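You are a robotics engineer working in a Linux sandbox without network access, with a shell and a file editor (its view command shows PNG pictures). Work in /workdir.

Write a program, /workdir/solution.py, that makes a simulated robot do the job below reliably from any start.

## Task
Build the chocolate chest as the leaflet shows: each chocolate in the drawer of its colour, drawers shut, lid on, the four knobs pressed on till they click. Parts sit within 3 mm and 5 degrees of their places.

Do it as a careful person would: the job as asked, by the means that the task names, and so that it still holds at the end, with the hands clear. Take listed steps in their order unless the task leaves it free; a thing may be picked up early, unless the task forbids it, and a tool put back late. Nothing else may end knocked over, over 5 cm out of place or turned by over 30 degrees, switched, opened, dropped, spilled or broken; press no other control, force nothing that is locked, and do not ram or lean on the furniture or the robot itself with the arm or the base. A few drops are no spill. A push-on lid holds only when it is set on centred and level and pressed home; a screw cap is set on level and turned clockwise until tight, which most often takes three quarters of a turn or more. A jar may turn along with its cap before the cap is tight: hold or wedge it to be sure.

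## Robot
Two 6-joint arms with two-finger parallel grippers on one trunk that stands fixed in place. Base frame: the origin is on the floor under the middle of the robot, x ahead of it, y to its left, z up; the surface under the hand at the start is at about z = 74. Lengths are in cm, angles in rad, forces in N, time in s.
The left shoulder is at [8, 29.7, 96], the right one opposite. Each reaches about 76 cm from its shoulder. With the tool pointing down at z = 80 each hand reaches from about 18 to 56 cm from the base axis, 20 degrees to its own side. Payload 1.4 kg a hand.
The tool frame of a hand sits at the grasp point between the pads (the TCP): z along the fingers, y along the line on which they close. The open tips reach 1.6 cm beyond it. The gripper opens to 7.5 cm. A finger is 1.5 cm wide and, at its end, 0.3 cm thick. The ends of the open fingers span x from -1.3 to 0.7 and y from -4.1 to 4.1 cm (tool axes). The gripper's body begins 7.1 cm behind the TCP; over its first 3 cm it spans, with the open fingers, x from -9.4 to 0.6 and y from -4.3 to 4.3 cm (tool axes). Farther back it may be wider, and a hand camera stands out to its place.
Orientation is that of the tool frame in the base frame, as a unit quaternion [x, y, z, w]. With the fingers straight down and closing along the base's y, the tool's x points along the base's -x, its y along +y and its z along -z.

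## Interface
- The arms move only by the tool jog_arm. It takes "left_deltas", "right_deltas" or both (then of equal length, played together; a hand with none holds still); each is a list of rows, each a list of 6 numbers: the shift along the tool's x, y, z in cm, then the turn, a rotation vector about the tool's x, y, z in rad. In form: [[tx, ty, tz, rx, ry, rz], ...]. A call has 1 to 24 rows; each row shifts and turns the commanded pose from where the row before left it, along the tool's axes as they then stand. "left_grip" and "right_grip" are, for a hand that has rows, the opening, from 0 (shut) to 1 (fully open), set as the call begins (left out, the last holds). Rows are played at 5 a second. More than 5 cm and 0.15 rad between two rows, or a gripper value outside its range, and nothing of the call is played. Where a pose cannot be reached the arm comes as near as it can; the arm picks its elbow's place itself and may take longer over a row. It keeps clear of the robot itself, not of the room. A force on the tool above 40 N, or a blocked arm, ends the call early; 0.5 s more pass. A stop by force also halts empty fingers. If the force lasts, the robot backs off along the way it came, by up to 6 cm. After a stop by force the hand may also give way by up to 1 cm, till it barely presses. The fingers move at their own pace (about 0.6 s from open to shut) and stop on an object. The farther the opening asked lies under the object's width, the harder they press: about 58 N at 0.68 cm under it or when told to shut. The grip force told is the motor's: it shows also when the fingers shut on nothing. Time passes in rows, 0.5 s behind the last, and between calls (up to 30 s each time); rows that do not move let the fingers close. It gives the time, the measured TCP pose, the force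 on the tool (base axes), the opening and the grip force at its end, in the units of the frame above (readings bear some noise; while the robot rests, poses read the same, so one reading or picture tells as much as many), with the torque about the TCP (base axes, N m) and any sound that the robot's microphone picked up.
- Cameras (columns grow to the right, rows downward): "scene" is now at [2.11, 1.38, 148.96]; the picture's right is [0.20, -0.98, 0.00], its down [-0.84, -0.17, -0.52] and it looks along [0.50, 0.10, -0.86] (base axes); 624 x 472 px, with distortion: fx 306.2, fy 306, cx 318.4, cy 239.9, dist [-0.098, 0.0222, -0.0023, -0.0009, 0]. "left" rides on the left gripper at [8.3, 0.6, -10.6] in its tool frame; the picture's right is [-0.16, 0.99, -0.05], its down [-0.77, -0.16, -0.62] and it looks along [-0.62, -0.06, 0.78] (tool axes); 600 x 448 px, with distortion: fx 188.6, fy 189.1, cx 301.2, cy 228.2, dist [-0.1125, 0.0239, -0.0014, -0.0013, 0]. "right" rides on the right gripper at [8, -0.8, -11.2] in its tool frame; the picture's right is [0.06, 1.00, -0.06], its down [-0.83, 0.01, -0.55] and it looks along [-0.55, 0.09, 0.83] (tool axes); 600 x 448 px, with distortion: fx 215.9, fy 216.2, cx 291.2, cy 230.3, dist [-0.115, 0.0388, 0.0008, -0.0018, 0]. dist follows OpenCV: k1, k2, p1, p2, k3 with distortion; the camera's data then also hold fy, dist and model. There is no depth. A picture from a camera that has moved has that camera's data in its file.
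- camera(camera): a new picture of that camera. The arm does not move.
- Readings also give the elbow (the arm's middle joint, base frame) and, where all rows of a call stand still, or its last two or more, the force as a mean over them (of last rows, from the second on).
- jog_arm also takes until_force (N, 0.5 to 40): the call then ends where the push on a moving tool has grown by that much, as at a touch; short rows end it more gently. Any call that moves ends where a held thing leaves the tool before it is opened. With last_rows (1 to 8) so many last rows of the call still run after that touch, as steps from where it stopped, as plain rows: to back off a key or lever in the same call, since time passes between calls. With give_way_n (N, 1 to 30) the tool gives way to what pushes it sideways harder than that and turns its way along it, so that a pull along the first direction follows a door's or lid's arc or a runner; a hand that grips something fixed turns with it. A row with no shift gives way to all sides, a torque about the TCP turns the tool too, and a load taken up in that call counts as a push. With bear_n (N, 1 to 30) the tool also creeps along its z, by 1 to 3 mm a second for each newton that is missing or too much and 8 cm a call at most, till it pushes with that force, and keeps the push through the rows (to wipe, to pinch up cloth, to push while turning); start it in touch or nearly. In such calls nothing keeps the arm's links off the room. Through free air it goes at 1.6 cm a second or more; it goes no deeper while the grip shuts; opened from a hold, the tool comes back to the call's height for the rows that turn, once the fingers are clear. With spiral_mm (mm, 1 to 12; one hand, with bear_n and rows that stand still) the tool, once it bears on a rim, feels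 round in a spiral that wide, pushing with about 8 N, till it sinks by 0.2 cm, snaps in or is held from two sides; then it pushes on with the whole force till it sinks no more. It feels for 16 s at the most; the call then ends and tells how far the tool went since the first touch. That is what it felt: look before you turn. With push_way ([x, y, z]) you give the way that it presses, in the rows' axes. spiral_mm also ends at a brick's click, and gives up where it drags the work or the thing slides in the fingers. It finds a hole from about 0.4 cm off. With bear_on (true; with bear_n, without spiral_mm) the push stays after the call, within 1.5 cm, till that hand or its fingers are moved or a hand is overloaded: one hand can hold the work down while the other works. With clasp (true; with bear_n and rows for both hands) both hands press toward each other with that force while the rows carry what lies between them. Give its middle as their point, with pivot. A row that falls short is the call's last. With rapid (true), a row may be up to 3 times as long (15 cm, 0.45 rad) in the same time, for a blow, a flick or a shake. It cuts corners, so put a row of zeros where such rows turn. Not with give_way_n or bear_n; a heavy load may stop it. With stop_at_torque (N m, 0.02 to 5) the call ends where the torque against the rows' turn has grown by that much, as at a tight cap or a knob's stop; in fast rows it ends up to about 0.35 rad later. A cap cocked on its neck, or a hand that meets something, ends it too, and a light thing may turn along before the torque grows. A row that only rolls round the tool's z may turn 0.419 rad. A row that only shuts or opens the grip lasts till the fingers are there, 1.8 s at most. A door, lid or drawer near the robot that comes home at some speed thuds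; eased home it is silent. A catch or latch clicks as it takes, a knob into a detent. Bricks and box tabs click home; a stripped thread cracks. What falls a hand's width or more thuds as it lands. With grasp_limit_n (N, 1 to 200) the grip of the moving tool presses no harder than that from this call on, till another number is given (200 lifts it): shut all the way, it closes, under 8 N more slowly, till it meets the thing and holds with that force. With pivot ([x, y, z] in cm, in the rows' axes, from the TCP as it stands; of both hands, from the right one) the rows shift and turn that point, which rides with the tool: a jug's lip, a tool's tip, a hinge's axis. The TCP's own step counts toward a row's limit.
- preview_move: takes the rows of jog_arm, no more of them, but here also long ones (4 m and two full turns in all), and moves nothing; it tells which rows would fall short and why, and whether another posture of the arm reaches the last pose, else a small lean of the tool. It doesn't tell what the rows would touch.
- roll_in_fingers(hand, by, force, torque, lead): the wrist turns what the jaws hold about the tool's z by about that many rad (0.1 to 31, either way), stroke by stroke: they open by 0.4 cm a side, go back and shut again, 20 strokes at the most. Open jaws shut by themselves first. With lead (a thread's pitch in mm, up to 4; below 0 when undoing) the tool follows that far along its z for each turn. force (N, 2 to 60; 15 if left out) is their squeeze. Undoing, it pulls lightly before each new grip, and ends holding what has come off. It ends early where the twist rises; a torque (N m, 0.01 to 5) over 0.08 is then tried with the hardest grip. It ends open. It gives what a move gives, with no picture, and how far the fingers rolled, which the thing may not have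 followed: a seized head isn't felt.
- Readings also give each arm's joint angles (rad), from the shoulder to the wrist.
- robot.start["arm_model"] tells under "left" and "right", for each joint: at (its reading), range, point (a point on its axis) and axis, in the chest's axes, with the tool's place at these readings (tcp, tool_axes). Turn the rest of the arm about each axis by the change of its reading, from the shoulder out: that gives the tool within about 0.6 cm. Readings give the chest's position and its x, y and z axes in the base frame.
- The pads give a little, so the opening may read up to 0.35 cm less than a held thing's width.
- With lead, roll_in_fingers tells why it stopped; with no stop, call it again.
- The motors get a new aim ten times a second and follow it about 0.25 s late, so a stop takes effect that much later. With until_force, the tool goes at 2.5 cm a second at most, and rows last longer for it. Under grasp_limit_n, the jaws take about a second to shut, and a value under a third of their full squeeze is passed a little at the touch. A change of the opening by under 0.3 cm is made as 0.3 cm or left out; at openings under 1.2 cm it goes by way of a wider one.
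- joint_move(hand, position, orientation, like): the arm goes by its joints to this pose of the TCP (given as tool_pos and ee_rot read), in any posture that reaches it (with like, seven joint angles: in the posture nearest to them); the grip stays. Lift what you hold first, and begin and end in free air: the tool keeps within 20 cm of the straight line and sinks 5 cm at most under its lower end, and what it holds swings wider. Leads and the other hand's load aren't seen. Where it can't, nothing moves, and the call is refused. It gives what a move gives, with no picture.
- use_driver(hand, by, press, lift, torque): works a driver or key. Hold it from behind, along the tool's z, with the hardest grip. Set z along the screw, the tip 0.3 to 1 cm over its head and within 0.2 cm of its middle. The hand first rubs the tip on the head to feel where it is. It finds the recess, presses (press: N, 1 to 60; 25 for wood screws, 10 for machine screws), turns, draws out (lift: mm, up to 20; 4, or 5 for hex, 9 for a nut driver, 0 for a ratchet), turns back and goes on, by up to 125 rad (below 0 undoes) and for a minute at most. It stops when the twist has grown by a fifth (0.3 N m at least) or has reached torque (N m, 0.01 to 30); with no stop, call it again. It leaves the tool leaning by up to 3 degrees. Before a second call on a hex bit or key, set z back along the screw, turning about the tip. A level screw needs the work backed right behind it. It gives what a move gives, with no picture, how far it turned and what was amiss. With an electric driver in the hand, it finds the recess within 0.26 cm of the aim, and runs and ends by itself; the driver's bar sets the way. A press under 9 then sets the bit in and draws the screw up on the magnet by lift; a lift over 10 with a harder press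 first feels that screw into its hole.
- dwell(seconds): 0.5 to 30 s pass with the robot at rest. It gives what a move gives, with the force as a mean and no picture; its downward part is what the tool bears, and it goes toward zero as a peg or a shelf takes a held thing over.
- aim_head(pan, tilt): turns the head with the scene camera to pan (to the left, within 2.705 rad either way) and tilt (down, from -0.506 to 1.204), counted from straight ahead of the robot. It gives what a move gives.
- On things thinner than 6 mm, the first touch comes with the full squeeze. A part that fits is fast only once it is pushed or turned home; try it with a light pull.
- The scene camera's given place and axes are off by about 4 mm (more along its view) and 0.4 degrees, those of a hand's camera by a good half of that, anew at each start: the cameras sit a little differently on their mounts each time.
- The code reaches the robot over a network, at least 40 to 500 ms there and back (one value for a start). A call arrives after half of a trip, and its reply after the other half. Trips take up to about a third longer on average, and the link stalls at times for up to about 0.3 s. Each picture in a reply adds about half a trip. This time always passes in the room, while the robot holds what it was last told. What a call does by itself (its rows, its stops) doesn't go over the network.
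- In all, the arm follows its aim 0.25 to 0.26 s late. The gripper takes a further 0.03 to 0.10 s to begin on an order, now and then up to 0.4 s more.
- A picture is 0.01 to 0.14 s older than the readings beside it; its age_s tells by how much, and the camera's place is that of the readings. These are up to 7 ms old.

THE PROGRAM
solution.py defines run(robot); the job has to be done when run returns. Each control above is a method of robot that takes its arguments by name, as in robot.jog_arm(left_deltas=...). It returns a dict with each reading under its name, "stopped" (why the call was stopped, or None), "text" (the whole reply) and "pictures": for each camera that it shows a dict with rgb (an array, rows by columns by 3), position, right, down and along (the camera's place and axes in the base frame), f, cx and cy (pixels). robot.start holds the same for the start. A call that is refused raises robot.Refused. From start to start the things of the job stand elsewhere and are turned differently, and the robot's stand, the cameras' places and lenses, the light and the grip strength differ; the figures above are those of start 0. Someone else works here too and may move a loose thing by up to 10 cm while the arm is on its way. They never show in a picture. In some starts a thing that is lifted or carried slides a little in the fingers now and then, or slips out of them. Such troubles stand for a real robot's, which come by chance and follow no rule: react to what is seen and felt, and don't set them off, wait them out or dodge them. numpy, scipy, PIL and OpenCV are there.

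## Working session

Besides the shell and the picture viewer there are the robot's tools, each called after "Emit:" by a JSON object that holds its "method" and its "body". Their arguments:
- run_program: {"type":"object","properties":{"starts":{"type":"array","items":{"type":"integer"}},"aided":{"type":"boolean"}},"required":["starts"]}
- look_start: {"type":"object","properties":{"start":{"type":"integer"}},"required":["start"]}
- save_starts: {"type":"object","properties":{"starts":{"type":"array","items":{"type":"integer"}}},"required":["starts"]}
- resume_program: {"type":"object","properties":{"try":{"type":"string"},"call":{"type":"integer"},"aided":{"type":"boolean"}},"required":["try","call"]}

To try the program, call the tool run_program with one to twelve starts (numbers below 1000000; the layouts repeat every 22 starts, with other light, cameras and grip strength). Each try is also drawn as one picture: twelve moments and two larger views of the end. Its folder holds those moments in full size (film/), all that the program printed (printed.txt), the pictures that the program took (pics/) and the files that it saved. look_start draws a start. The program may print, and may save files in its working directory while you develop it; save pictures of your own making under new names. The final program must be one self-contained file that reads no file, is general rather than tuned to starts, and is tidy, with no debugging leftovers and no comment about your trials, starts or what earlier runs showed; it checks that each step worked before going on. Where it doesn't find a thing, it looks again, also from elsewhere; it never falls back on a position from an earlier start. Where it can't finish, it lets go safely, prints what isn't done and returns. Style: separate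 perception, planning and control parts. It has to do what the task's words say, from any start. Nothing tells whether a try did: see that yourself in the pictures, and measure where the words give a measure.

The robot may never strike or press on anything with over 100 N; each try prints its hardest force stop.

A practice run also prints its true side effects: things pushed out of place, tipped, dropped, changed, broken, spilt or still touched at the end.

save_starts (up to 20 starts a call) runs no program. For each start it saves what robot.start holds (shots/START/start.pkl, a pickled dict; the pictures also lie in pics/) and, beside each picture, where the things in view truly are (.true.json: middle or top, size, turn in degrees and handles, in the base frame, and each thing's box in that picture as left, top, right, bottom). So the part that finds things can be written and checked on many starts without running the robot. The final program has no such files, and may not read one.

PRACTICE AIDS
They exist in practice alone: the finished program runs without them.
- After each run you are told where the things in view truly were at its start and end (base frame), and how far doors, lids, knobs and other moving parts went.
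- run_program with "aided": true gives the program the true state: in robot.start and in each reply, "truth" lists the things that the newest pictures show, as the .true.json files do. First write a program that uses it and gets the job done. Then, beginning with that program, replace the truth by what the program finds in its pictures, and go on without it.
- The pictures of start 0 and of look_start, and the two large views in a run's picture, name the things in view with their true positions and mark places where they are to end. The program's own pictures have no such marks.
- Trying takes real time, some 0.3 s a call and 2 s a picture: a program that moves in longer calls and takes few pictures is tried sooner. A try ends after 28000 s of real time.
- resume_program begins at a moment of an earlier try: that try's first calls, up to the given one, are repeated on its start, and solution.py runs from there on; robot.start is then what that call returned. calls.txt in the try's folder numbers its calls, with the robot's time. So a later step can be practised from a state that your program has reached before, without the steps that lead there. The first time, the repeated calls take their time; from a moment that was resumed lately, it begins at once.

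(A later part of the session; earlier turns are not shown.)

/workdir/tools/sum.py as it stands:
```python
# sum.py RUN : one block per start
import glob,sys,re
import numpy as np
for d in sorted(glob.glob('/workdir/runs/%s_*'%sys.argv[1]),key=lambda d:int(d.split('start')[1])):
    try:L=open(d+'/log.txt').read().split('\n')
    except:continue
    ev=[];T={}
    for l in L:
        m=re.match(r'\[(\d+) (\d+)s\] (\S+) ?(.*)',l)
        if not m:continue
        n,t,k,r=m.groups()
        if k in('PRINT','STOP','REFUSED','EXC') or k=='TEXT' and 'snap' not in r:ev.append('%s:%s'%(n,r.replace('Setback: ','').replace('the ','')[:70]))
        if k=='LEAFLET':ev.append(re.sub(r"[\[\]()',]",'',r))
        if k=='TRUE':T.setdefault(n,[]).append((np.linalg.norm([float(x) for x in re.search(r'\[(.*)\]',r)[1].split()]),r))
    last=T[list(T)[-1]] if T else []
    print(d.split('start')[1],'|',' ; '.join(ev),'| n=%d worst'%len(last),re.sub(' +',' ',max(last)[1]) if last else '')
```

Emit:
{"method": "run_program", "body": {"starts": [1035,1036,1021,1033], "aided": true}}

```text
start 1035: the program ran to its end; ended at 1642 s after 985 calls; force stops 0; side effects: none; picture: runs/071_start1035/film.png
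truly, at the start (base frame, cm): chest carcass middle [51.9, 7.7, 78.0], turned -99.0 degrees; gold divider middle [56.3, 41.4, 75.8], turned 0.0 degrees; white shelf insert middle [46.3, 45.7, 75.3], turned -102.0 degrees; gold bow lid middle [41.7, -34.3, 75.0], turned -91.0 degrees; red paper drawer middle [56.3, 30.4, 75.1], turned -107.0 degrees; green paper drawer middle [40.0, 16.8, 75.1], turned 77.0 degrees; green foil chocolate middle [52.2, -10.9, 74.5], turned -101.0 degrees; blue paper drawer middle [63.1, 20.0, 75.1], turned 89.0 degrees; blue foil chocolate middle [65.4, -0.5, 74.5], turned -19.0 degrees; purple paper drawer middle [45.6, 28.5, 75.1], turned -121.0 degrees; purple foil chocolate middle [30.1, -11.8, 74.5], turned 102.0 degrees; gold drawer knob middle [36.7, -6.8, 74.3], turned 35.0 degrees; gold drawer knob middle [50.5, -4.8, 74.3], turned -171.0 degrees; gold drawer knob middle [60.7, -1.8, 74.3], turned 68.0 degrees; gold drawer knob middle [43.6, -6.6, 74.3], turned 152.0 degrees
truly, at the end (base frame, cm): chest carcass middle [45.5, -6.8, 78.0], turned -141.0 degrees; gold divider middle [45.6, -7.0, 76.0], turned -141.0 degrees; white shelf insert middle [46.3, 45.7, 75.3], turned -102.0 degrees; gold bow lid middle [41.7, -34.3, 75.0], turned -91.0 degrees; red paper drawer middle [47.2, -4.0, 76.2], turned -141.0 degrees; red foil chocolate middle [47.5, -4.2, 76.0], turned 77.0 degrees; green paper drawer middle [42.6, -8.5, 75.9], turned -143.0 degrees; green foil chocolate middle [42.9, -8.7, 75.7], turned -92.0 degrees; blue paper drawer middle [63.1, 20.0, 75.1], turned 89.0 degrees; blue foil chocolate middle [65.4, -0.5, 74.5], turned -19.0 degrees; purple paper drawer middle [45.6, 28.5, 75.1], turned -121.0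 degrees; purple foil chocolate middle [30.1, -11.8, 74.5], turned 102.0 degrees; gold drawer knob middle [28.2, 13.4, 74.3], turned 63.0 degrees; gold drawer knob middle [46.1, -16.6, 74.3], turned -171.0 degrees; gold drawer knob middle [60.7, -1.8, 74.3], turned 68.0 degrees; gold drawer knob middle [30.2, 23.5, 74.3], turned -176.0 degrees
Setback: the red chocolate does not go in.
Setback: the red chocolate does not go in.
Setback: the red drawer does not go home.
Setback: there is no way to grasp the red drawer.
Setback: the red drawer does not go home.
Setback: there is no way to grasp the red drawer.
Setback: the fingers have missed the red drawer.
too many setbacks in one step
cpu 172 calls 985

start 1036: the program ran to its end; ended at 2019 s after 1167 calls; force stops 0; side effects: none; picture: runs/071_start1036/film.png
truly, at the start (base frame, cm): chest carcass middle [49.2, 29.1, 77.5], turned -82.0 degrees; gold divider middle [45.5, 61.9, 75.5], turned 13.0 degrees; white shelf insert middle [20.1, 56.0, 75.1], turned 124.0 degrees; gold bow lid middle [40.7, 4.4, 74.8], turned -176.0 degrees; blue paper drawer middle [60.0, 43.4, 74.8], turned -105.0 degrees; blue foil chocolate middle [61.0, 27.8, 74.3], turned -60.0 degrees; green paper drawer middle [40.9, 38.6, 74.8], turned 116.0 degrees; green foil chocolate middle [53.7, -16.6, 74.3], turned 156.0 degrees; purple paper drawer middle [54.7, 51.8, 74.8], turned -101.0 degrees; purple foil chocolate middle [55.0, -1.6, 74.3], turned 27.0 degrees; red paper drawer middle [34.5, 46.2, 74.8], turned 58.0 degrees; red foil chocolate middle [57.3, 13.8, 74.3], turned 149.0 degrees; gold drawer knob middle [40.1, 31.7, 74.1], turned -40.0 degrees; gold drawer knob middle [62.0, -0.7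, 74.1], turned 135.0 degrees; gold drawer knob middle [58.3, 33.5, 74.1], turned 172.0 degrees; gold drawer knob middle [54.3, -11.4, 74.1], turned 109.0 degrees
truly, at the end (base frame, cm): chest carcass middle [43.4, -3.5, 77.5], turned -130.0 degrees; gold divider middle [43.5, -3.6, 75.7], turned -130.0 degrees; white shelf insert middle [43.5, -3.6, 79.1], turned 49.0 degrees; gold bow lid middle [43.6, -3.5, 82.5], turned 50.0 degrees; blue paper drawer middle [45.2, -1.1, 75.6], turned -130.0 degrees; blue foil chocolate middle [45.4, -1.2, 75.4], turned 175.0 degrees; green paper drawer middle [41.3, -5.6, 75.6], turned -129.0 degrees; green foil chocolate middle [41.7, -5.7, 75.4], turned 167.0 degrees; purple paper drawer middle [45.2, -1.1, 79.2], turned -131.0 degrees; red paper drawer middle [41.4, -5.6, 79.2], turned -130.0 degrees; gold drawer knob middle [38.4, -3.1, 75.6], turned -129.0 degrees; gold drawer knob middle [38.5, -3.1, 79.2], turned 50.0 degrees; gold drawer knob middle [42.3, 1.4, 79.2], turned 49.0 degrees; gold drawer knob middle [42.3, 1.4, 75.6], turned 50.0 degrees
Setback: the green chocolate has slipped out.
Setback: the knob has slipped out.
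Setback: the knob is not where it was.
DONE
cpu 124 calls 1167

start 1021: the program ran to its end; ended at 1473 s after 973 calls; force stops 0; side effects: none; picture: runs/071_start1021/film.png
truly, at the start (base frame, cm): chest carcass middle [24.3, 38.6, 77.1], turned -24.0 degrees; gold divider middle [44.4, 60.2, 75.2], turned 12.0 degrees; white shelf insert middle [24.1, 56.2, 74.7], turned -59.0 degrees; gold bow lid middle [46.9, -6.6, 74.5], turned -84.0 degrees; green paper drawer middle [49.2, 51.7, 74.5], turned -105.0 degrees; green foil chocolate middle [49.6, 10.6, 74.0], turned -150.0 degrees; purple paper drawer middle [40.1, 34.9, 74.5], turned 84.0 degrees; purple foil chocolate middle [36.7, 17.4, 74.0], turned 30.0 degrees; red paper drawer middle [36.9, 46.2, 74.5], turned -82.0 degrees; red foil chocolate middle [60.5, 8.9, 74.0], turned 27.0 degrees; blue paper drawer middle [47.4, 40.1, 74.5], turned 106.0 degrees; blue foil chocolate middle [28.9, 7.5, 74.0], turned -121.0 degrees; gold drawer knob middle [55.0, -4.7, 73.9], turned 157.0 degrees; gold drawer knob middle [31.0, 22.9, 73.9], turned 49.0 degrees; gold drawer knob middle [46.6, 27.1, 73.9], turned 67.0 degrees; gold drawer knob middle [44.8, -17.7, 73.9], turned 66.0 degrees
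truly, at the end (base frame, cm): chest carcass middle [42.1, -2.7, 77.1], turned -137.0 degrees; gold divider middle [42.2, -2.9, 75.4], turned -137.0 degrees; white shelf insert middle [42.3, -2.9, 78.7], turned -137.0 degrees; gold bow lid middle [42.2, -2.7, 82.0], turned 43.0 degrees; green paper drawer middle [44.1, -0.6, 75.3], turned -137.0 degrees; green foil chocolate middle [44.2, -0.8, 75.1], turned 114.0 degrees; purple paper drawer middle [39.8, -4.6, 75.3], turned -137.0 degrees; purple foil chocolate middle [40.1, -4.8, 75.1], turned 86.0 degrees; red paper drawer middle [44.1, -0.6, 78.7], turned -137.0 degrees; blue paper drawer middle [39.9, -4.5, 78.7], turned -138.0 degrees; gold drawer knob middle [37.4, -1.8, 78.7], turned -138.0 degrees; gold drawer knob middle [41.5, 2.1, 78.7], turned 43.0 degrees; gold drawer knob middle [37.3, -1.9, 75.3], turned 43.0 degrees; gold drawer knob middle [41.5, 2.1, 75.3], turned -137.0 degrees
DONE
cpu 83 calls 973

start 1033: the program ran to its end; ended at 1329 s after 825 calls; force stops 0; side effects: none; picture: runs/071_start1033/film.png
truly, at the start (base frame, cm): chest carcass middle [48.7, 11.6, 78.2], turned -117.0 degrees; gold divider middle [56.2, 46.8, 76.2], turned -4.0 degrees; white shelf insert middle [39.6, -20.1, 75.8], turned 7.0 degrees; gold bow lid middle [33.3, 41.7, 75.5], turned -116.0 degrees; green paper drawer middle [46.1, 27.4, 75.5], turned -108.0 degrees; green foil chocolate middle [40.6, 11.3, 75.1], turned 118.0 degrees; blue paper drawer middle [43.8, 34.8, 75.5], turned -79.0 degrees; blue foil chocolate middle [54.4, -15.7, 75.1], turned 165.0 degrees; purple paper drawer middle [62.6, 17.3, 75.5], turned -56.0 degrees; purple foil chocolate middle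 [37.5, 14.9, 75.1], turned 1.0 degrees; red paper drawer middle [35.6, 28.5, 75.5], turned -121.0 degrees; red foil chocolate middle [48.0, -12.1, 75.1], turned 115.0 degrees; gold drawer knob middle [61.4, 10.4, 74.9], turned -105.0 degrees; gold drawer knob middle [60.1, -4.8, 74.9], turned 3.0 degrees; gold drawer knob middle [63.5, 5.3, 74.9], turned -6.0 degrees; gold drawer knob middle [51.5, -6.5, 74.9], turned 81.0 degrees
truly, at the end (base frame, cm): chest carcass middle [39.4, -4.2, 78.2], turned -135.0 degrees; gold divider middle [39.6, -4.3, 76.4], turned -135.0 degrees; white shelf insert middle [39.6, -4.3, 79.8], turned 45.0 degrees; gold bow lid middle [39.6, -4.4, 83.1], turned -135.0 degrees; green paper drawer middle [41.4, -2.0, 76.3], turned -135.0 degrees; green foil chocolate middle [41.5, -2.1, 76.1], turned 27.0 degrees; blue paper drawer middle [37.3, -6.1, 76.3], turned -135.0 degrees; blue foil chocolate middle [37.5, -6.3, 76.1], turned -175.0 degrees; purple paper drawer middle [41.3, -2.1, 79.8], turned -135.0 degrees; red paper drawer middle [37.3, -6.1, 79.8], turned -135.0 degrees; gold drawer knob middle [34.6, -3.5, 76.3], turned 45.0 degrees; gold drawer knob middle [38.7, 0.6, 79.8], turned 45.0 degrees; gold drawer knob middle [34.6, -3.5, 79.8], turned 45.0 degrees; gold drawer knob middle [38.7, 0.6, 76.3], turned 46.0 degrees
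DONE
cpu 73 calls 825
```

```bash
cd /workdir && python3 tools/sum.py 071; cat tools/lg.sh; grep -n -i "setback\|CHECKPOINT" runs/071_start1035/log.txt | head -40; wc -l runs/071_start1035/log.txt
```

```text
1021 | gprb 0.54 pgrb 0.3 ; 971:DONE | n=13 worst lid [-0.7 -1.3 0.8] 0
1033 | gbpr 0.79 gbrp 0.39 ; 823:DONE | n=13 worst green chocolate [-0.8 -1.3 0.5] 0
1035 | rgbp 0.68 grbp 0.36 ; 530:red chocolate does not go in. ; 637:red chocolate does not go in. ; 829:red drawer does not go home. ; 837:there is no way to grasp red drawer. ; 914:red drawer does not go home. ; 929:there is no way to grasp red drawer. ; 980:fingers have missed red drawer. ; 980:too many setbacks in one step | n=1 worst red chocolate [ 0.3 -11.2 2.7] 7
1036 | bgpr 0.77 gbpr 0.38 ; 289:stopped in row 3 (right hand): held thing left tool; commanded pose is ; 290:green chocolate has slipped out. ; 1005:stopped in row 9 (left hand): held thing left tool; commanded pose is  ; 1006:knob has slipped out. ; 1023:knob is not where it was. ; 1164:DONE | n=13 worst green chocolate [-1.6 -0.2 0.1] 0
#!/bin/bash
# lg.sh RUN from to [g]
if [ -d /workdir/runs/$1 ]; then f=/workdir/runs/$1/log.txt; else f=$(ls -d /workdir/runs/$1* | head -1)/log.txt; fi
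awk -v a=$2 -v b=$3 '{n=substr($1,2)+0} n>=a&&n<=b' $f | if [ "$4" = g ]; then cat; elif [ "$4" = s ]; then grep -v ' glide \| look '; else grep -v ' glide '; fi | sed -E 's/ [0-9]+s\]/]/; s/-0\.( |\])/0\1/g; s/([0-9])\.( |\])/\1\2/g; s/  */ /g; s/\[ /[/g; s/ \]/]/g; s/chocolate/choc/g' | cut -c1-200
21:[54 104s] CHECKPOINT -1
125:[199 322s] CHECKPOINT 0
237:[327 511s] CHECKPOINT 1
273:[374 582s] CHECKPOINT 2
308:[415 644s] CHECKPOINT 3
426:[530 802s] PRINT Setback: the red chocolate does not go in.
541:[637 958s] PRINT Setback: the red chocolate does not go in.
668:[757 1128s] CHECKPOINT 4
703:[829 1253s] PRINT Setback: the red drawer does not go home.
708:[837 1275s] PRINT Setback: there is no way to grasp the red drawer.
749:[914 1408s] PRINT Setback: the red drawer does not go home.
756:[929 1447s] PRINT Setback: there is no way to grasp the red drawer.
785:[980 1630s] PRINT Setback: the fingers have missed the red drawer.
786:[980 1630s] PRINT too many setbacks in one step
786 runs/071_start1035/log.txt
```

```bash
cd /workdir && cat src/l_fitting.py
```

```text
# =============================================================================
# Skills 3: fitting parts into the chest
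# =============================================================================

PRESS_FORCES = (4, 7, 10, 13, 16, 20)


class Fitter(Worker):
    def place_on(self, parent, local):
        return self.belief.pose(parent) @ self.belief.scaled(local)

    def watch(self, arm, part, *others):
        view = self.look(arm, part, *others, self.carcass)
        if part.parent == arm.hand:
            self.check_hold(arm, part, view)
        if view.denies(self.carcass) and not track_part(view, self.carcass, 2.0):
            raise Trouble("the chest is not where it was")
        return view

    def go_to_chest(self, arm, tool, opening=None):
        """Travel to the chest, and make sure that nobody has moved it meanwhile."""
        chest, before = self.carcass, self.belief.pose(self.carcass)
        self.go(arm, tool, opening)
        view = self.look(arm, chest, *filter(None, [arm.holding()]))
        if (view.denies(chest) and not track_part(view, chest, 2.0)
                or separation(before, self.belief.pose(chest))[0] > 1.5):
            self.survey()
            raise Trouble("the chest has been moved")

    def look_from_side(self, arm, plate):
        """A hand sees a plate that it holds only edge on, so the other hand looks at its face."""
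        helper, T = self.arms[other(arm.hand)], self.belief.pose(plate)
        q = plan_view(self.belief, helper.hand, T[:3, 3] + Z, 29, along=T[:3, 0])
        if q is not None and helper.travel(q, FULLY_OPEN):
            self.belief.loosen(plate, freedom(plate) * 0.3)
            self.look(helper, plate, self.carcass)
        self.park([helper.hand])

    def steer(self, arm, part, parent, local, points, step):
        """Move, look and correct till points of the held part are where `local` puts them."""
        def goal():
            place = self.place_on(parent, local)
            tool = place @ inv(part.local)
            return tool, gauge(tool, apply(place, points * self.belief.scale),
                               self.belief.pose(parent)[:3, :3], step.tolerance)

        chest = self.belief.pose(self.carcass)
        for _ in range(4 if step.free else 2):
            tool, care = goal()
            if step.free:
                arm.trim(tool, care * 1.2)
            else:
                arm.glide([tool], step=0.35, care=care)
            self.watch(arm, part, self.carcass if part.kind == "knob" else parent)
            if arm.miss(*goal()) < 1:
                return True
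            if separation(chest, self.belief.pose(self.carcass))[0] > 0.35:
                return False
        return step.free and arm.miss(*goal()) < 2.5

    def guide(self, arm, step, aim, turn):
        """Lead a held part through the stages of its way; False where it catches."""
        part, parent = step.part, step.parent
        self.watch(arm, part, parent)
        if part is self.divider:
            self.look_from_side(arm, part)
        if part.kind == "knob":
            self.back_chest(parent)
        self.link.clicks, points = 0, apply(inv(turn), step.way.points)
        through = all(self.steer(arm, part, parent, aim @ stage_.offset @ turn, points, stage_)
                      for stage_ in step.way.stages[1:])
        if part.kind != "knob":
            return through
        part.fast = (through or self.link.clicks > 0) and self.press_home(arm, part, parent)
        return part.fast

    def insert(self, step):
        """Fetch a part and put it into its seat; where it catches, draw back and aim anew."""
        belief, part, parent, seat, way = self.belief, *step
        seating = plan_seating(belief, part, self.place_on(parent, seat), way)
        arm = self.fetch(part, lambda hand, grasp: seating(hand, grasp)[0])
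        turn = seating(arm.hand, arm.grasp)[1]

        def tool_at(stage_):
            return self.place_on(parent, seat @ stage_.offset @ turn) @ inv(part.local)

        self.go_to_chest(arm, tool_at(way.stages[0]))
        rest = belief.scaled(seat) @ pose(R=rot_z(yaw_of(turn)))
        part.haunt, is_in = None if part is self.divider else (parent, rest), False
        for step_aside in (0, 1, -1, 2, -2):
            try:
                is_in = self.guide(arm, step, seat @ pose(way.doubt * step_aside), turn)
            finally:
                if not is_in and arm.holding():
                    arm.glide([tool_at(stage_) for stage_ in way.stages[1::-1]])
            if is_in:
                short = (inv(self.place_on(parent, seat)) @ belief.pose(part))[1, 3]
                self.let_go(arm, part, parent, shifted(rest, Y * short * (part.kind == "drawer")),
                            way.spare, way.retreat)
                return self.check_seat(arm, part)
        part.tumbled = part.is_round
        raise Trouble(f"the {part.name} does not go in")

    def check_seat(self, arm, part):
        """Look at a part that has been let go; from above, if it does not show from here."""
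        view = self.watch(arm, part, part.parent)
        if not view.confirms(part):
            view = self.inspect(part, hand=arm.hand, along=Z)
        if view.denies(part) and view.fits[part].fill < 0.8:
            self.belief.lose(part)
            raise Trouble(f"the {part.name} has not stayed in its seat")

    def back_chest(self, drawer):
        """Set the right hand's fingertips against the back wall, behind a drawer's peg."""
        belief, arm, chest = self.belief, self.arms["right"], self.carcass
        tool, opening = plan_backing(belief, chest, drawer)
        if tool is None:
            raise Trouble("the right hand does not get behind the chest")
        if (np.array(separation(arm.tool, belief.pose(chest) @ tool)) > (1.5, 0.1)).any():
            self.go(arm, belief.pose(chest) @ shifted(tool, 1.2 * Y), opening)
        self.look(arm, chest)
        arm.glide([belief.pose(chest) @ shifted(tool, -0.05 * Y)], step=0.4)
        self.look(arm, chest)

    def press_home(self, arm, knob, drawer):
        """Press a knob against the backing hand, ever harder till it clicks.

        If no click is heard, a light pull tells: a knob that is fast takes the drawer along.
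        """
        backer, push = self.arms["right"], self.belief.pose(self.carcass)[:3, 1]
        rest = {arm: arm.q, backer: backer.q}
        for force in PRESS_FORCES:
            if self.link.clicks or not clasp(rest, {arm: push * force, backer: -push * force}):
                break
        clasp(rest, dict.fromkeys(rest, np.zeros(3)))
        if self.link.clicks:
            return True
        arm.glide([shifted(arm.tool, -0.9 * push)], step=0.3)
        self.watch(arm, knob, drawer)
        return separation(self.belief.pose(knob), self.place_on(drawer, PEG))[0] < 0.15

    def push_home(self, step):
        """Push a part that lies in the chest to the back, with both fingertips."""
        belief, arm, part, push = self.belief, self.use("left"), step.part, step.way.push
        seat = belief.scaled(step.seat)
        tips = seat @ pose(push.point * belief.scale, tool_axes(QUARTER, rad(44)))

        def tool(ahead, up=0.0):
            return belief.pose(self.carcass) @ shifted(tips, (0, ahead, up)) @ pose((0.6, 0, -FINGER_TIP))

        for beyond in (0.15, 0.3, 0.45):
            start = min(part.local[1, 3] - seat[1, 3], 0) - 1.2
            start -= 1.9 * any(kin.kind == "knob" for kin in belief.family(part))
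            self.go(arm, tool(start), push.opening)
            arm.trim(tool(start), tool_gauge(tool(start), (0.1 + 0.1 * push.opening, ) * 2 + (0.3,)))
            arm.glide([tool(beyond)], step=0.35, care=tool_gauge(tool(beyond), 0.2))
            belief.put(part, self.carcass, seat, freedom(part) * 0.2)
            arm.glide([tool(start), tool(start - 0.5, 3.0)], step=1.5)
            self.go(arm, belief.pose(self.carcass) @ seat @ push.lookout, FULLY_OPEN)
            self.check_seat(arm, part)
            if self.sits(step):
                return
        belief.attach(part, None)
        raise Trouble(f"the {part.name} does not go home")

    def sits(self, step):
        """Whether a part was in its seat when last seen. It cannot be too deep or too far back."""
        part = step.part
        off = inv(self.belief.scaled(step.seat)) @ part.local
        distance = norm(np.clip(off[:3, 3], (-1, -1, 0), (1, part.is_round, 1)))
        return (part.located and part.parent is step.parent and not part.tumbled
                and (part.fast or part.kind != "knob")
                and distance < (0.18 if step.way.push else 0.28) and tilt_of(off) < rad(4)
                and norm(off[:3, 3]) < 0.6)
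```

```bash
cd /workdir && cat src/k_skills.py
```

```text
# =============================================================================
# Skills 1: looking and searching
# =============================================================================

OVERVIEW = dict(pan=0.25, tilt=0.95)
SEARCH_GRID = ((55, 10), (55, 35), (35, 42), (28, 15), (35, -18), (55, -18))


class Observer:
    def __init__(self, robot):
        self.link, self.belief = Link(robot), Belief(robot.start)
        self.lenses = {hand: Lens(robot.start["pictures"][hand]) for hand in HANDS}
        self.arms = {hand: Arm(self.link, self.belief, hand) for hand in HANDS}
        add = self.belief.add_part
        self.carcass, self.lid, self.shelf = add("carcass"), add("lid"), add("shelf")
        self.drawers = {flavour: add("drawer", flavour) for flavour in FLAVOURS}
        self.stand, self.divider = add("stand"), add("divider")
        self.chocolates = {flavour: add("chocolate", flavour) for flavour in FLAVOURS}
        self.knobs = [add("knob") for _ in BAYS]
        self.belief.put(self.divider, self.stand, pose(Z * STAND_FLOOR), np.zeros(6))
        self.table = None

    def park(self, hands=HANDS):
        for hand in hands:
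            if abs(self.arms[hand].q - PARKED[hand]).max() > 0.1:
                self.arms[hand].travel(PARKED[hand])

    def use(self, hand):
        self.park([other(hand)])
        return self.arms[hand]

    def view(self, camera):
        shot = self.link.call("camera", camera=camera)["pictures"][camera]
        if camera not in self.lenses:
            self.lenses[camera] = Lens(shot)
        return View(self.belief, camera, self.lenses[camera], shot)

    def look(self, arm, *focus):
        """Take a picture with a hand. If nothing is where it should be, the hand itself is off."""
        view = self.view(arm.hand)
        track(view, focus)
        loose = [part for part in view.fits if part.parent is None]
        if sum(map(view.denies, loose)) > 1 and not any(map(view.confirms, loose)):
            self.belief.loosen((arm.hand, "drift"), JOINT_DRIFT * 8)
            track(view, focus)
        return view

    def look_at(self, point, distance, *focus, hand=None, **wishes):
        """Look at a point with the given or else the nearer hand; with the other if need be."""
        first = hand or min(HANDS, key=lambda name: norm(point - ARM_BASE[name]))
        for name in (first, other(first)):
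            arm = self.use(name)
            q = plan_view(self.belief, name, point, distance, room_needed=1.5, **wishes)
            if q is not None and not arm.holding() and arm.travel(q, FULLY_OPEN):
                break
        return self.look(arm, *focus)

    def inspect(self, part, **wishes):
        middle = apply(self.belief.pose(part), part.shape.middle)
        return self.look_at(middle, 19 + part.shape.radius, *part.lineage(), **wishes)

    def survey(self):
        """Look over the whole table from the head: what has moved, and what is missing?"""
        belief = self.belief
        self.park()
        belief.loosen("scene", HEAD_DOUBT * 0.3)
        view = self.view("scene")
        if self.table is None:
            self.table = table_outline(view)
            belief.walls.append(side_wall(self.table))
        loose = [part for part in belief.located() if part.parent is None]
        track(view, loose)
        covers = [belief.pose(part) for part in belief.parts
                  if part.tumbled and not part.located and not part.is_round]
        for part in loose:
            if (view.denies(part) and view.fits[part].shown > 0.8 and view.fits[part].fill < 0.55
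                    and all(norm((T - belief.pose(part))[:2, 3]) > 12 for T in covers)):
                part.located = False
        for part in belief.parts:
            if not part.located and not part.tumbled:
                find(view, part, self.table)
        return view

    def calibrate(self, arm):
        """Look at the large parts from unlike postures, which shows the arm's own errors."""
        belief, seen = self.belief, []
        ahead = np.array([42, ARM_BASE[arm.hand][1] / 2])
        targets = sorted((part for part in belief.located() if part.shape.radius > 4),
                         key=lambda part: norm(belief.pose(part)[:2, 3] - ahead) - 4 * part.shape.radius)
        for distance, room_needed in ((30, 7), (26, 5), (22, 3.5), (20, 3), (20, 3)):
            for part in targets:
                middle = apply(belief.pose(part), Z * part.shape.high[2] * 0.8)
                q = plan_view(belief, arm.hand, middle, distance, seen, room_needed)
                if q is not None:
                    seen.append(q)
                    arm.travel(q, FULLY_OPEN)
                    view = self.view(arm.hand)
                    track_fingers(view)
                    track(view)
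                    break

    def is_in_haunt(self, part):
        """Look whether a lost part is in the seat that it came from or was going to."""
        haunt, part.haunt = part.haunt, None
        if haunt is None or not haunt[0].root().located:
            return False
        self.belief.put(part, *haunt, ANY_WAY * 0.1)
        view = self.inspect(part, along=Z if part.kind == "chocolate" else None)
        if view.confirms(part) or track_part(view, part, 2.0 if part.kind == "drawer" else 0.7):
            part.tumbled = part.kind == "chocolate" and spot_in_drawer(view, part, part.parent) is None
        if part.tumbled:
            self.belief.lose(part)
        return part.located

    def likely_spots(self, part, view):
        """Where to look closely for a part that the head's view has not made out."""
        belief, last = self.belief, self.belief.pose(part)[:2, 3]
        patches = sightings(view, part, joined(belief.pieces(part)), view.bodies().values(), self.table)
        spots = [spot for pixel in patches if (spot := on_level(view, pixel, 1.0))[0] < 78]
        if part.is_round and part.tumbled and self.lid.parent is None:
            spots += [apply(belief.pose(drawer), 2 * Z) for drawer in self.drawers.values()]
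        behind_chest = belief.pose(self.carcass)[:2, 3] + (9, 0)
        spots.append(np.append(last if part.tumbled else behind_chest, belief.table + 1))
        spots = sorted(spots, key=lambda spot: norm(spot[:2] - last) or 8)[:6]
        return spots + [np.append(spot, belief.table + 1) for spot in SEARCH_GRID]

    def locate(self, part, untouched=False):
        """Look for a part till it is found: from the head, then closely from two sides."""
        part = part.root()
        if part.located or self.is_in_haunt(part):
            return
        view = self.survey()
        if part.located:
            return
        for spot in self.likely_spots(part, view):
            part.tumbled = not untouched
            view = self.look_at(spot, 23 + part.shape.radius, along=Z)
            if part.tumbled and find_in_drawers(view, part):
                return
            if make_out(view, part, self.table, spot):
                mouth = self.belief.pose(part)[:3, 2] if part.kind == "drawer" else None
                view = self.inspect(part, hand=view.name, unlike=[self.arms[view.name].q], along=mouth)
                if make_out(view, part, self.table) or not view.denies(part):
                    return
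                part.located = False
        raise Trouble(f"the {part.name} is not to be seen")


# =============================================================================
# Skills 2: picking up, setting down and changing the grasp
# =============================================================================

FULL_SQUEEZE = 200
SQUEEZE = {"chocolate": 1.5, "knob": FULL_SQUEEZE, "sides": 6.0, "faces": 6.0, "ends": 1.0, "edges": 6.0}
FINGER_END = np.array([-0.1, PAD_MIDDLE, FINGER_TIP - 0.25])
HANDOVER = pose((37, 16, 21), rot_z(rad(65)))


class Worker(Observer):
    def __init__(self, robot):
        super().__init__(robot)
        self.home, self.failed_grasps = None, []

    def go(self, arm, tool, opening=None):
        q = posture(self.belief, arm.hand, tool, 0.0)
        if q is None or not arm.travel(q, opening):
            raise Trouble(f"the {arm.hand} hand does not get to its place")

    def is_still_there(self, arm, part, may_step_aside):
        """Look at a part that is about to be grasped; from elsewhere, if something hides it."""
        sought = self.stand if part.parent is self.stand else part
        view = self.look(arm, sought, sought.root())
        if sought.parent is None and may_step_aside and not view.tells_of(sought):
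            view = self.inspect(sought, hand=arm.hand)
            self.use(arm.hand)
        if sought.parent is None and view.tells_of(sought):
            if sought.tumbled or view.fits[sought].merit < 1.35:
                make_out(view, sought, self.table)
        if view.denies(sought) and sought.parent not in HANDS:
            if view.fits[sought].support < 0.3 or view.fits[sought].fill < 0.7:
                self.belief.lose(sought)
        return sought.located

    def approach(self, arm, part, grasp):
        """Bring the open jaws round a part; False if it lies otherwise than planned for."""
        belief, planned = self.belief, self.belief.pose(part)

        def target():
            return belief.pose(part) @ tool_in_part(grasp, belief.scale)

        for distance in (7, 2.5):
            q = posture(belief, arm.hand, backed_off(target(), distance), 0.01)
            if q is not None:
                arm.travel(q, opening_for(grasp, belief.scale))
                if not self.is_still_there(arm, part, distance > 5):
                    self.failed_grasps.append((arm.hand, grasp))
                    raise Trouble(f"the {part.name} is not where it was")
                if ((np.array(separation(planned, belief.pose(part))) > (1.5, 0.25)).any()
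                        or posture(belief, arm.hand, target(), 0.01) is None):
                    return False
        if separation(arm.tool, target())[0] > 5 or not any(
                arm.trim(target(), tool_gauge(target(), tolerance)) for tolerance in (0.15, 0.35)):
            self.failed_grasps.append((arm.hand, grasp))
            arm.withdraw()
            raise Trouble(f"the hand does not get to the {part.name}")
        if grasp.press is not None:
            arm.glide([shifted(target(), belief.pose(part)[:3, :3] @ grasp.press)], step=0.2)
        return True

    def pick(self, arm, part, grasp):
        """Shut the jaws that stand round a part, and lift it; till then the grasp counts as failed."""
        belief, giver = self.belief, self.arms.get(part.parent)
        width, seated = grasp.width * belief.scale, isinstance(part.parent, Part)
        up = belief.pose(part)[:3, :3] @ grasp.lean[:, 2] if seated else Z
        self.failed_grasps.append((arm.hand, grasp))
        arm.shut(SQUEEZE.get(part.kind, SQUEEZE.get(grasp.style, FULL_SQUEEZE)),
                 width - 0.2 if grasp.style == "edges" else 0)
        if abs(arm.gap + 0.08 - width) > (1.2 if part is self.lid else 0.4):
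            arm.open(opening_for(grasp, belief.scale))
            arm.withdraw()
            raise Trouble(f"the fingers have missed the {part.name}")
        part.haunt = (part.parent, part.local) if seated else None
        self.take_hold(arm, part, grasp)
        if giver:
            giver.open(FULLY_OPEN)
            giver.withdraw(-giver.tool[:3, 2])
        if grasp.style == "peg":
            arm.glide([shifted(arm.tool, belief.pose(part)[:3, :3] @ (0, -8, 0.6))], step=0.5)
        arm.lift(up)
        self.check_hold(arm, part, self.look(arm, part))
        self.failed_grasps.pop()

    def take_hold(self, arm, part, grasp):
        """The pads centre the part and lay its faces flat against them."""
        belief = self.belief
        belief.attach(part, arm.hand)
        belief.loosen(part, (0.06, 0.3, 0.06, 0.08, 0.02, 0.08))
        R = part.local[:3, :3]
        lever, closing = R @ grasp.point * belief.scale, R @ grasp.axes[:, 1]
        J = np.array([[*Y, *np.cross(lever, Y)], [0, 0, 0, *X], [0, 0, 0, *Z]])
        error = np.r_[PAD_MIDDLE - part.local[1, 3] - lever[1], np.cross(closing, Y)[::2]]
        flat = 0.025 if grasp.style in ("round", "ends", "edges") else 0.005
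        information = np.diag(np.array([0.04, flat, flat]) ** -2)
        belief.update(belief.columns(part, J), information, information @ error)
        arm.grasp = settled(grasp)

    def check_hold(self, arm, part, view):
        """The opening tells little of a thin wall or of a light hold; then the picture decides."""
        width, light = arm.grasp.width * self.belief.scale, arm.grasp.style == "edges"
        felt = arm.gap > min(0.45 * width, 1.0) and not light
        seen = (width < 0.25 or light) and not view.denies(part) and self.is_between_fingers(part)
        if not (felt or seen):
            self.belief.lose(part)
            arm.open(opening_for(arm.grasp, self.belief.scale))
            raise Trouble(f"the {part.name} is not in the hand")
        if view.denies(part) and view.fits[part].fill < 0.85 and not track_part(view, part, 1.5):
            raise Trouble(f"the {part.name} has shifted in the hand")
        if part.kind == "drawer" and part.local[1, :3] @ arm.grasp.axes[:, 1] < 0:
            raise Trouble(f"the {part.name} is the wrong way round")
        if not self.is_between_fingers(part):
            raise Trouble(f"the {part.name} is sliding out of the hand")

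    def is_between_fingers(self, part):
        tips = apply(inv(part.local), FINGER_END) / self.belief.scale
        outside = norm(tips - np.clip(tips, part.shape.low, part.shape.high))
        return outside < 0.35 + 0.5 * part.is_round

    def let_go(self, arm, part, parent, local, spare=None, way=None):
        self.belief.put(part, parent, local, (ON_TABLE if parent is None else ANY_WAY) * 0.12)
        part.tumbled = False
        arm.open(max(arm.gap, 0) + (spare or arm.grasp.spare))
        arm.withdraw(way)

    def set_down(self, arm, part, T):
        belief = self.belief
        for height in (2.0, 1.2, 0.6):
            q = posture(belief, arm.hand, shifted(T, Z * height) @ inv(part.local), 0.01)
            if q is not None and arm.travel(q):
                break
        else:
            raise Trouble(f"the {part.name} does not get to its place")
        view = self.look(arm, part)
        if view.denies(part):
            track_part(view, part, 1.5)
        above = shifted(T, Z * 0.4) @ inv(part.local)
        arm.trim(above, gauge(above, apply(T, part.shape.boxes[0]), np.eye(3), (0.3, 0.3, 0.12)))
        arm.glide([shifted(above, -Z * 0.5)], step=0.3)
        rest = come_to_rest(belief, part, belief.pose(part))
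        unsure = part.tumbled and (part.is_round or part.kind == "drawer" and tilt_of(rest) < 0.15)
        self.let_go(arm, part, None, shifted(rest, -Z * belief.table))
        part.tumbled, part.haunt = not lies_upright(belief, part), None
        part.glimpses = [[Guess(1.7, 0, rest, False)]]
        if unsure or self.look(arm, part).denies(part):
            belief.lose(part)
            self.locate(part)

    def ground(self, part):
        zone = work_zone(self.home, self.belief.scale)
        return FreeGround(self.belief, part, self.table, zone[:0] if part is self.carcass else zone)

    def stations(self, part):
        return self.ground(part).stations()

    def put_aside(self, arm):
        """Set a held part down: right below if there is room, else in a free place."""
        belief, part = self.belief, arm.holding()
        room, tool = Room(belief, arm.hand, {part: None}, False), inv(part.local)
        self.use(arm.hand)
        places = [come_to_rest(belief, part, belief.pose(part))] + [T for T, _ in self.stations(part)]
        lost = [belief.pose(gone) for gone in belief.parts if not gone.located]
        places.sort(key=lambda T: any(norm((T - last)[:2, 3]) < 11 for last in lost))
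        for fall, T in itertools.product((0, 0.6, 1.2, 2.5), places):
            q = posture(belief, arm.hand, shifted(T, Z * (fall + 0.6)) @ tool, 0.03)
            if q is not None and room.clearance(q, arm.gap + 2, [(part.shape, part.local)]) > 0.4:
                return self.set_down(arm, part, shifted(T, Z * fall))
        raise Trouble(f"there is no place for the {part.name}")

    def empty(self, drawer):
        """The fingers do not get round what lies loose in a drawer, so it is tipped out."""
        belief = self.belief
        if drawer.parent is self.carcass:
            arm = self.use("left")
            if not self.approach(arm, drawer, PEG_GRASP):
                return
            self.pick(arm, drawer, PEG_GRASP)
        else:
            arm = self.fetch(drawer, lambda _, g: 0 if (g.style, g.pitch) == ("sides", 42) else None)
        way = plan_tipping(belief, arm.hand, drawer, self.ground(drawer).spots()[:4])
        if way is None or not (arm.travel(way[0]) and arm.sweep(way[1:])):
            raise Trouble(f"the {drawer.name} cannot be tipped")
        shaken = way[-1] + np.eye(6)[0] * 0.06 * -np.sign(way[-1][4])
        arm.send((arm.steps(way[-1], shaken, 4.5) + arm.steps(shaken, way[-1], 4.5)) * 6)
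        for part in belief.family(drawer)[1:]:
            belief.lose(part)
        arm.sweep([q - np.eye(6)[1] * 0.06 for q in way[::-1]])
        self.put_aside(arm)

    def draw_out(self, part):
        """A part that cannot be grasped is looked at anew; if that has been done, it is shifted."""
        stroke = part.tumbled and plan_stroke(self.belief, part)
        if stroke:
            hand, first, last = stroke
            arm, down = self.use(hand), -Z * lies_flat(self.belief, part)
            self.go(arm, shifted(first, Z), 0)
            self.look(arm, part)
            arm.glide([shifted(first, down * 0.8), shifted(last, down * (0.6 + part.local[2, 3]))])
            arm.withdraw(Z)
        self.belief.lose(part)

    def hold_out(self, plate):
        """A plate that lies flat is taken by its edges and held upright for the other hand."""
        belief = self.belief

        def end_cost(hand, grasp):
            square, sticks_out = abs(grasp.axes[0, 2]) > 0.99, grasp.point[1] * grasp.axes[1, 0] < -1
            return 0 if hand == "right" and square and sticks_out else None

        if plate.local[2, 3] > 0.5 and plan_stroke(belief, plate):
            self.draw_out(plate)
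        arm = self.fetch(plate, end_cost)
        plate.local = max(half_turns(belief, plate, plate.local), key=lambda T: T[2, 0] + T[0, 1])
        self.go(arm, shifted(HANDOVER, Z * belief.table) @ inv(plate.local))
        self.check_hold(arm, plate, self.look(arm, plate))

    def fetch(self, part, end_cost):
        """Get a part into a hand with a grasp that `end_cost` accepts; gives the arm."""
        belief = self.belief
        for _ in range(9):
            self.locate(part)
            if part.tumbled and part.parent in self.drawers.values():
                self.empty(part.parent)
                raise Trouble(f"the {part.name} had fallen into a drawer")
            holder = self.arms.get(part.parent)
            if holder and end_cost(holder.hand, holder.grasp) is not None:
                return self.use(holder.hand)
            if holder and part is not self.divider:
                self.put_aside(holder)
                continue
            if part.kind == "drawer" and part.facing < FACING_SURE and lies_upright(belief, part):
                self.inspect(part, along=belief.pose(part)[:3, 1])
            stands = part is not self.divider or not lies_upright(belief, part)
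            hands = [hand for hand in HANDS if not self.arms[hand].holding()]
            leg = plan_pick(belief, part, hands, end_cost, self.stations(part) if stands else [],
                            self.failed_grasps)
            if leg is None:
                if part.parent is None:
                    self.draw_out(part)
                raise Trouble(f"there is no way to grasp the {part.name}")
            hand, grasp, station = leg
            arm = self.arms[hand] if holder else self.use(hand)
            if self.approach(arm, part, grasp):
                self.pick(arm, part, grasp)
                if station is not None:
                    self.set_down(self.use(hand), part, station)
        raise Trouble(f"the {part.name} does not come to hand")

    def move(self, part, places):
        """Move a part over the table to the first of some places (pose, cost) that it can go to."""
        @lru_cache(maxsize=None)
        def room(hand, index):
            return Room(self.belief, hand, {part: places[index][0]}, False)

        def best_place(hand, grasp):
            for index, (T, toll) in enumerate(places):
                cost = grasp_cost(room(hand, index), grasp, T, 0.05 if part.parent == hand else 0.12)
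                if cost is not None:
                    return cost + toll, T
            return None, None

        arm = self.fetch(part, lambda hand, grasp: best_place(hand, grasp)[0])
        self.set_down(arm, part, best_place(arm.hand, arm.grasp)[1])

    def stand_up(self, drawer):
        """A fallen drawer may hide its open side, so it has to be seen upright before it is used."""
        if not lies_upright(self.belief, drawer):
            self.move(drawer, [place for place in self.stations(drawer) if tilt_of(place[0]) < 0.15])
        if not lies_upright(self.belief, drawer):
            raise Trouble(f"the {drawer.name} does not stand upright")
```

```bash
cd /workdir && tools/lg.sh 071_start1035 415 535 | cut -c1-170 | head -90
```

```text
[415] CHECKPOINT 3
[419] SURVEY missing [] wall [0.01 -1 0 59.64] off []
[419] PICK red choc left round [0 0 1.55] 42 0 at [60.3 4.9 0] -6 up [0 0 1]
[423] look l [-2.3 0.2 -1.7 0.3 -0.2 -0.2] 4 | red choc 1 0.81 0.89 1.00 [1.8 0.7 0 0 0 0.6]
[425] look l [-1 -0.5 -0.3 0.1 -0.2 0] 2 | red choc 1 0.87 0.90 1.00 [2.5 2.2 0 0 0 0]
[429] gap 2.78 of 2.84 4.5
[431] look l [-1.5 -1.3 -0.6 0.2 -0.2 -0.1] 2 | red choc 1 0.80 1.00 0.95 [2.3 -0.6 1.9 0.3 1.1 0.1]
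[431] SETDOWN red choc [44 18] 0 [0 0 1]
[434] look l [0.5 0.2 2 -0.3 0.6 -0.2] 6 | red choc 1 0.85 0.99 0.95 [0.6 -0.2 -0.2 0.1 0.3 0]
[439] look l [0.2 0.3 0.4 -0.2 0.5 -0.1] 6 | red choc 1 1.00 0.95 1.00 [2 0.1 0 0 0 0]
[439] PICK red choc left round [0 0 1.55] 10 0 at [44.1 18 0] 0 up [0 0 1]
[444] look l [0.5 1 0.4 -0.3 0.3 0.1] 4 | red choc 1 1.00 0.99 1.00 [0.3 0.3 0 0 0 -0.6]
[446] look l [-0.5 0.4 -0.5 0 0 0.1] 3 | red choc 1 1.00 1.00 1.00 [0.1 0.1 0 0 0 -0.1]
[449] gap 2.75 of 2.84 5.1
[451] look l [-0.5 0.4 0.1 -0.1 0.1 0.2] 4 | red choc 1 0.92 1.00 0.98 [0.8 -0.5 -0.5 -0.1 0.8 -0.1]
[456] look l [1.1 1.6 1.1 -0.2 0 0.4] 4 | carcass 1 0.82 0.89 0.76 [-3.1 2 0 0 0 -0.3] | red choc 1 0.92 1.00 0.84 [0.1 0 0.2 0.1 -0.1 0]
[457] look l [0.3 0.1 0.2 0 0 0.1] 5 | red choc 1 0.87 1.00 0.85 [0 0 0 0.1 -0.1 0] | red drawer 1 0.92 0.96 0.06 [0.1 -0.4 0.1 -0.1 0 0] | carcass 1 0.87 0.90 0.74 [0 0.
[460] look l [0.6 0.9 -0.1 0 0.1 0.2] 4 | red choc 1 0.96 0.93 0.37 [0 0 0 0.1 -0.1 0] | red drawer 0 0.00 0.00 0.00 [0 0 0 0 0 0] | carcass 1 0.88 0.92 0.76 [-0.2 0.2 0 
[460] STEER red choc [-0.07 3.4] True [1 0.8 2] [1 0.8 2] F [-1 0 0]
[464] look l [0.6 0.9 0.8 0 -0.1 0.3] 3 | red choc 0 0.00 0.00 0.00 [0 0 0 0 0 0] | red drawer 0 0.00 0.00 0.00 [0 0 0 0 0 0] | carcass 1 0.93 0.93 0.80 [-0.2 0.2 0 0 0 0
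[466] look l [0.2 0.2 0.2 0 0 0.1] 3 | red choc 0 0.00 0.00 0.00 [0 0 0 0 0 0] | red drawer 0 0.00 0.00 0.00 [0 0 0 0 0 0] | carcass 1 0.93 0.91 0.80 [0 0.1 0 0 0 0]
[466] STEER red choc [-0.07 1.2] True [0.6 0 -0.7] [0.6 0 -0.7] F [0 0 0]
[468] look l [0.3 0.6 -0.3 0 0.1 0.1] 3 | red choc 0 0.00 0.00 0.00 [0 0 0 0 0 0] | red drawer 0 0.00 0.00 0.00 [0 0 0 0 0 0] | carcass 1 0.92 0.91 0.80 [-0.1 0.2 0 0 0 0
[470] look l [0.3 0.2 0.1 0 0 0.1] 3 | red choc 0 0.00 0.00 0.00 [0 0 0 0 0 0] | red drawer 0 0.00 0.00 0.00 [0 0 0 0 0 0] | carcass 1 0.93 0.92 0.80 [0 0.1 0 0 0 0]
[470] STEER red choc [-0.07 0.45] True [0 -0.4 2.6] [0 -0.4 2.6] F [-1 1 1]
[472] look l [0.1 0.3 -0.1 0 0 0.1] 3 | red choc 0 0.00 0.00 0.00 [0 0 0 0 0 0] | red drawer 0 0.00 0.00 0.00 [0 0 0 0 0 0] | carcass 1 0.93 0.89 0.80 [0 0.1 0 0 0 0]
[474] look l [0 0.1 0 0 0 0] 3 | red choc 0 0.00 0.00 0.00 [0 0 0 0 0 0] | red drawer 0 0.00 0.00 0.00 [0 0 0 0 0 0] | carcass 1 0.92 0.91 0.80 [0 0.1 0 0 0 0]
[474] STEER red choc [0 0.2] False [0 -0.8 5] [0 -0.8 5] F [-2 2 2]
[476] look l [1 0.6 0.3 -0.1 0.1 0.3] 5 | red choc 1 1.00 1.00 0.70 [0 0 0 0.1 -0.1 0] | red drawer 1 0.90 0.88 0.03 [0 -0.2 0 -0.1 0 0] | carcass 1 0.90 0.92 0.75 [0 -0.
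[479] look l [0.3 0.7 -0.2 0.1 0 0.1] 4 | red choc 1 0.90 0.92 0.35 [0 0 0 0.1 -0.1 0] | red drawer 0 0.00 0.00 0.00 [0 0 0 0 0 0] | carcass 1 0.90 0.90 0.75 [0 0 0 0 0 0
[479] STEER red choc [-0.07 3.4] True [0.1 0.7 1.1] [0.1 0.7 1.1] F [0 0 0]
[483] look l [0.1 0.6 0.6 0 -0.1 0.1] 3 | red choc 0 0.00 0.00 0.00 [0 0 0 0 0 0] | red drawer 0 0.00 0.00 0.00 [0 0 0 0 0 0] | carcass 1 0.92 0.92 0.81 [0 0.1 0 0 0 0]
[486] look l [0.7 0.3 0.3 0 0 0.2] 3 | red choc 0 0.00 0.00 0.00 [0 0 0 0 0 0] | red drawer 0 0.00 0.00 0.00 [0 0 0 0 0 0] | carcass 1 0.94 0.91 0.81 [0.1 -0.1 0 0 0 0]
[486] STEER red choc [-0.07 1.2] True [0.4 0.4 0.6] [0.4 0.4 0.6] F [0 0 1]
[488] look l [0.1 0.6 -0.1 0 0.1 0] 3 | red choc 0 0.00 0.00 0.00 [0 0 0 0 0 0] | red drawer 0 0.00 0.00 0.00 [0 0 0 0 0 0] | carcass 1 0.92 0.89 0.80 [-0.1 0.1 0 0 0 0]
[490] look l [-0.2 0.1 0.2 0 0 0] 3 | red choc 0 0.00 0.00 0.00 [0 0 0 0 0 0] | red drawer 0 0.00 0.00 0.00 [0 0 0 0 0 0] | carcass 1 0.82 0.90 0.80 [0 0.1 0 0 0 0]
[490] STEER red choc [-0.07 0.45] False [0.6 0.3 3.7] [0.6 0.3 3.7] F [-2 2 1]
[492] look l [0.9 0.3 0.4 -0.1 0.1 0.3] 5 | red choc 1 0.95 1.00 0.60 [0 0 0 0.1 -0.1 0] | red drawer 1 1.00 0.94 0.02 [0 -0.1 0 -0.1 0 0] | carcass 1 0.91 0.93 0.75 [0 -
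[494] look l [0.2 0.5 -0.1 0 0 0.1] 4 | red choc 1 0.95 0.89 0.32 [0 0 0 0.1 0 0] | red drawer 0 0.00 0.00 0.00 [0 0 0 0 0 0] | carcass 1 0.93 0.93 0.78 [0 0 0 0 0 0]
[494] STEER red choc [-0.07 3.4] True [0.4 0.4 0.9] [0.4 0.4 0.9] F [0 2 0]
[498] look l [0.5 0.6 0.4 0 -0.1 0.2] 3 | red choc 0 0.00 0.00 0.00 [0 0 0 0 0 0] | red drawer 0 0.00 0.00 0.00 [0 0 0 0 0 0] | carcass 1 0.93 0.92 0.79 [0 0 0 0 0 0]
[498] STEER red choc [-0.07 1.2] True [0.2 0.5 0.6] [0.2 0.5 0.6] F [0 0 1]
[500] look l [0.3 0.4 0 0 0 0.1] 3 | red choc 0 0.00 0.00 0.00 [0 0 0 0 0 0] | red drawer 0 0.00 0.00 0.00 [0 0 0 0 0 0] | carcass 1 0.92 0.92 0.79 [0 0 0 0 0 0]
[500] STEER red choc [-0.07 0.45] True [0 -0.9 2] [0 -0.9 2] F [0 1 2]
[502] look l [0.1 0.3 -0.1 0 0 0.1] 3 | red choc 0 0.00 0.00 0.00 [0 0 0 0 0 0] | red drawer 0 0.00 0.00 0.00 [0 0 0 0 0 0] | carcass 1 0.89 0.93 0.79 [0 0 0 0 0 0]
[504] look l [0 0.1 0 0 0 0] 3 | red choc 0 0.00 0.00 0.00 [0 0 0 0 0 0] | red drawer 0 0.00 0.00 0.00 [0 0 0 0 0 0] | carcass 1 0.91 0.92 0.79 [0 0 0 0 0 0]
[504] STEER red choc [0 0.2] False [0.1 -1.4 4.1] [0.1 -1.4 4.1] F [-1 1 2]
[506] look l [0.5 0.4 0.3 -0.1 0 0.2] 5 | red choc 1 0.91 1.00 0.59 [0 0 0 0.1 -0.1 0] | red drawer 1 1.00 0.95 0.02 [0 0 0 0 0 0] | carcass 1 0.93 0.92 0.76 [0 0 0 0 0 0
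[508] look l [0 0.4 -0.1 0 0 0] 4 | red choc 1 1.00 0.91 0.34 [0 0 0 0.1 0 0] | red drawer 0 0.00 0.00 0.00 [0 0 0 0 0 0] | carcass 1 0.93 0.89 0.76 [0 0 0 0 0 0]
[508] STEER red choc [-0.07 3.4] True [0.4 -0.1 0.4] [0.4 -0.1 0.4] F [-1 0 0]
[510] look l [0 0.4 0.6 0 -0.1 0.1] 3 | red choc 0 0.00 0.00 0.00 [0 0 0 0 0 0] | red drawer 0 0.00 0.00 0.00 [0 0 0 0 0 0] | carcass 1 0.94 0.92 0.79 [0 0 0 0 0 0]
[510] STEER red choc [-0.07 1.2] True [0.4 -0.3 -1.3] [0.4 -0.3 -1.3] F [0 0 0]
[512] look l [0 0.5 0 0 0 0.1] 3 | red choc 0 0.00 0.00 0.00 [0 0 0 0 0 0] | red drawer 0 0.00 0.00 0.00 [0 0 0 0 0 0] | carcass 1 0.90 0.90 0.80 [0 0 0 0 0 0]
[514] look l [0 0 0 0 0 0] 3 | red choc 0 0.00 0.00 0.00 [0 0 0 0 0 0] | red drawer 0 0.00 0.00 0.00 [0 0 0 0 0 0] | carcass 1 0.91 0.90 0.80 [0 0 0 0 0 0]
[514] STEER red choc [-0.07 0.45] False [0.4 -2.7 2.5] [0.4 -2.7 2.5] F [-1 1 2]
[516] look l [0.8 0.3 0.2 -0.1 0.1 0.2] 5 | red choc 1 0.95 0.98 0.54 [0 0 0 0 0 0] | red drawer 1 0.95 1.00 0.02 [0 0 0 0 0 0] | carcass 1 0.91 0.91 0.78 [0 0 0 0 0 0]
[519] look l [0.1 0.4 -0.2 0.1 0 0.1] 4 | red choc 1 0.91 0.88 0.29 [0 0 0 0 -0.1 0] | red drawer 0 0.00 0.00 0.00 [0 0 0 0 0 0] | carcass 1 0.89 0.91 0.76 [0 0 0 0 0 0]
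[519] STEER red choc [-0.07 3.4] True [0.1 -1 0.4] [0.1 -1 0.4] F [0 -1 1]
[523] look l [0.4 0.3 0.6 0 -0.1 0.2] 3 | red choc 0 0.00 0.00 0.00 [0 0 0 0 0 0] | red drawer 0 0.00 0.00 0.00 [0 0 0 0 0 0] | carcass 1 0.92 0.91 0.78 [0 0 0 0 0 0]
[523] STEER red choc [-0.07 1.2] True [0.2 -0.2 -0.2] [0.2 -0.2 -0.2] F [0 0 0]
[525] look l [0.5 0.9 -0.2 0 0.1 0.2] 3 | red choc 0 0.00 0.00 0.00 [0 0 0 0 0 0] | red drawer 0 0.00 0.00 0.00 [0 0 0 0 0 0] | carcass 1 0.93 0.91 0.80 [0 0 0 0 0 0]
[525] STEER red choc [-0.07 0.45] True [0.2 1 2.3] [0.2 1 2.3] F [-2 1 1]
[527] look l [0.1 0.2 0 0 0 0] 3 | red choc 0 0.00 0.00 0.00 [0 0 0 0 0 0] | red drawer 0 0.00 0.00 0.00 [0 0 0 0 0 0] | carcass 1 0.95 0.90 0.80 [0 0 0 0 0 0]
[529] look l [-0.1 0.1 0.1 0 0 0] 3 | red choc 0 0.00 0.00 0.00 [0 0 0 0 0 0] | red drawer 0 0.00 0.00 0.00 [0 0 0 0 0 0] | carcass 1 0.94 0.90 0.81 [0 0 0 0 0 0]
[529] STEER red choc [0 0.2] False [0.1 0.6 5] [0.1 0.6 5] F [-2 1 1]
[530] PRINT Setback: the red choc does not go in.
[530] SETDOWN red choc [44 18] 0 [0 0 1]
[535] look l [-1 1.2 -0.4 -0.2 -0.2 0.2] 4 | red choc 1 0.92 1.00 0.99 [0.1 -0.1 -0.2 0.1 0.4 0]
```

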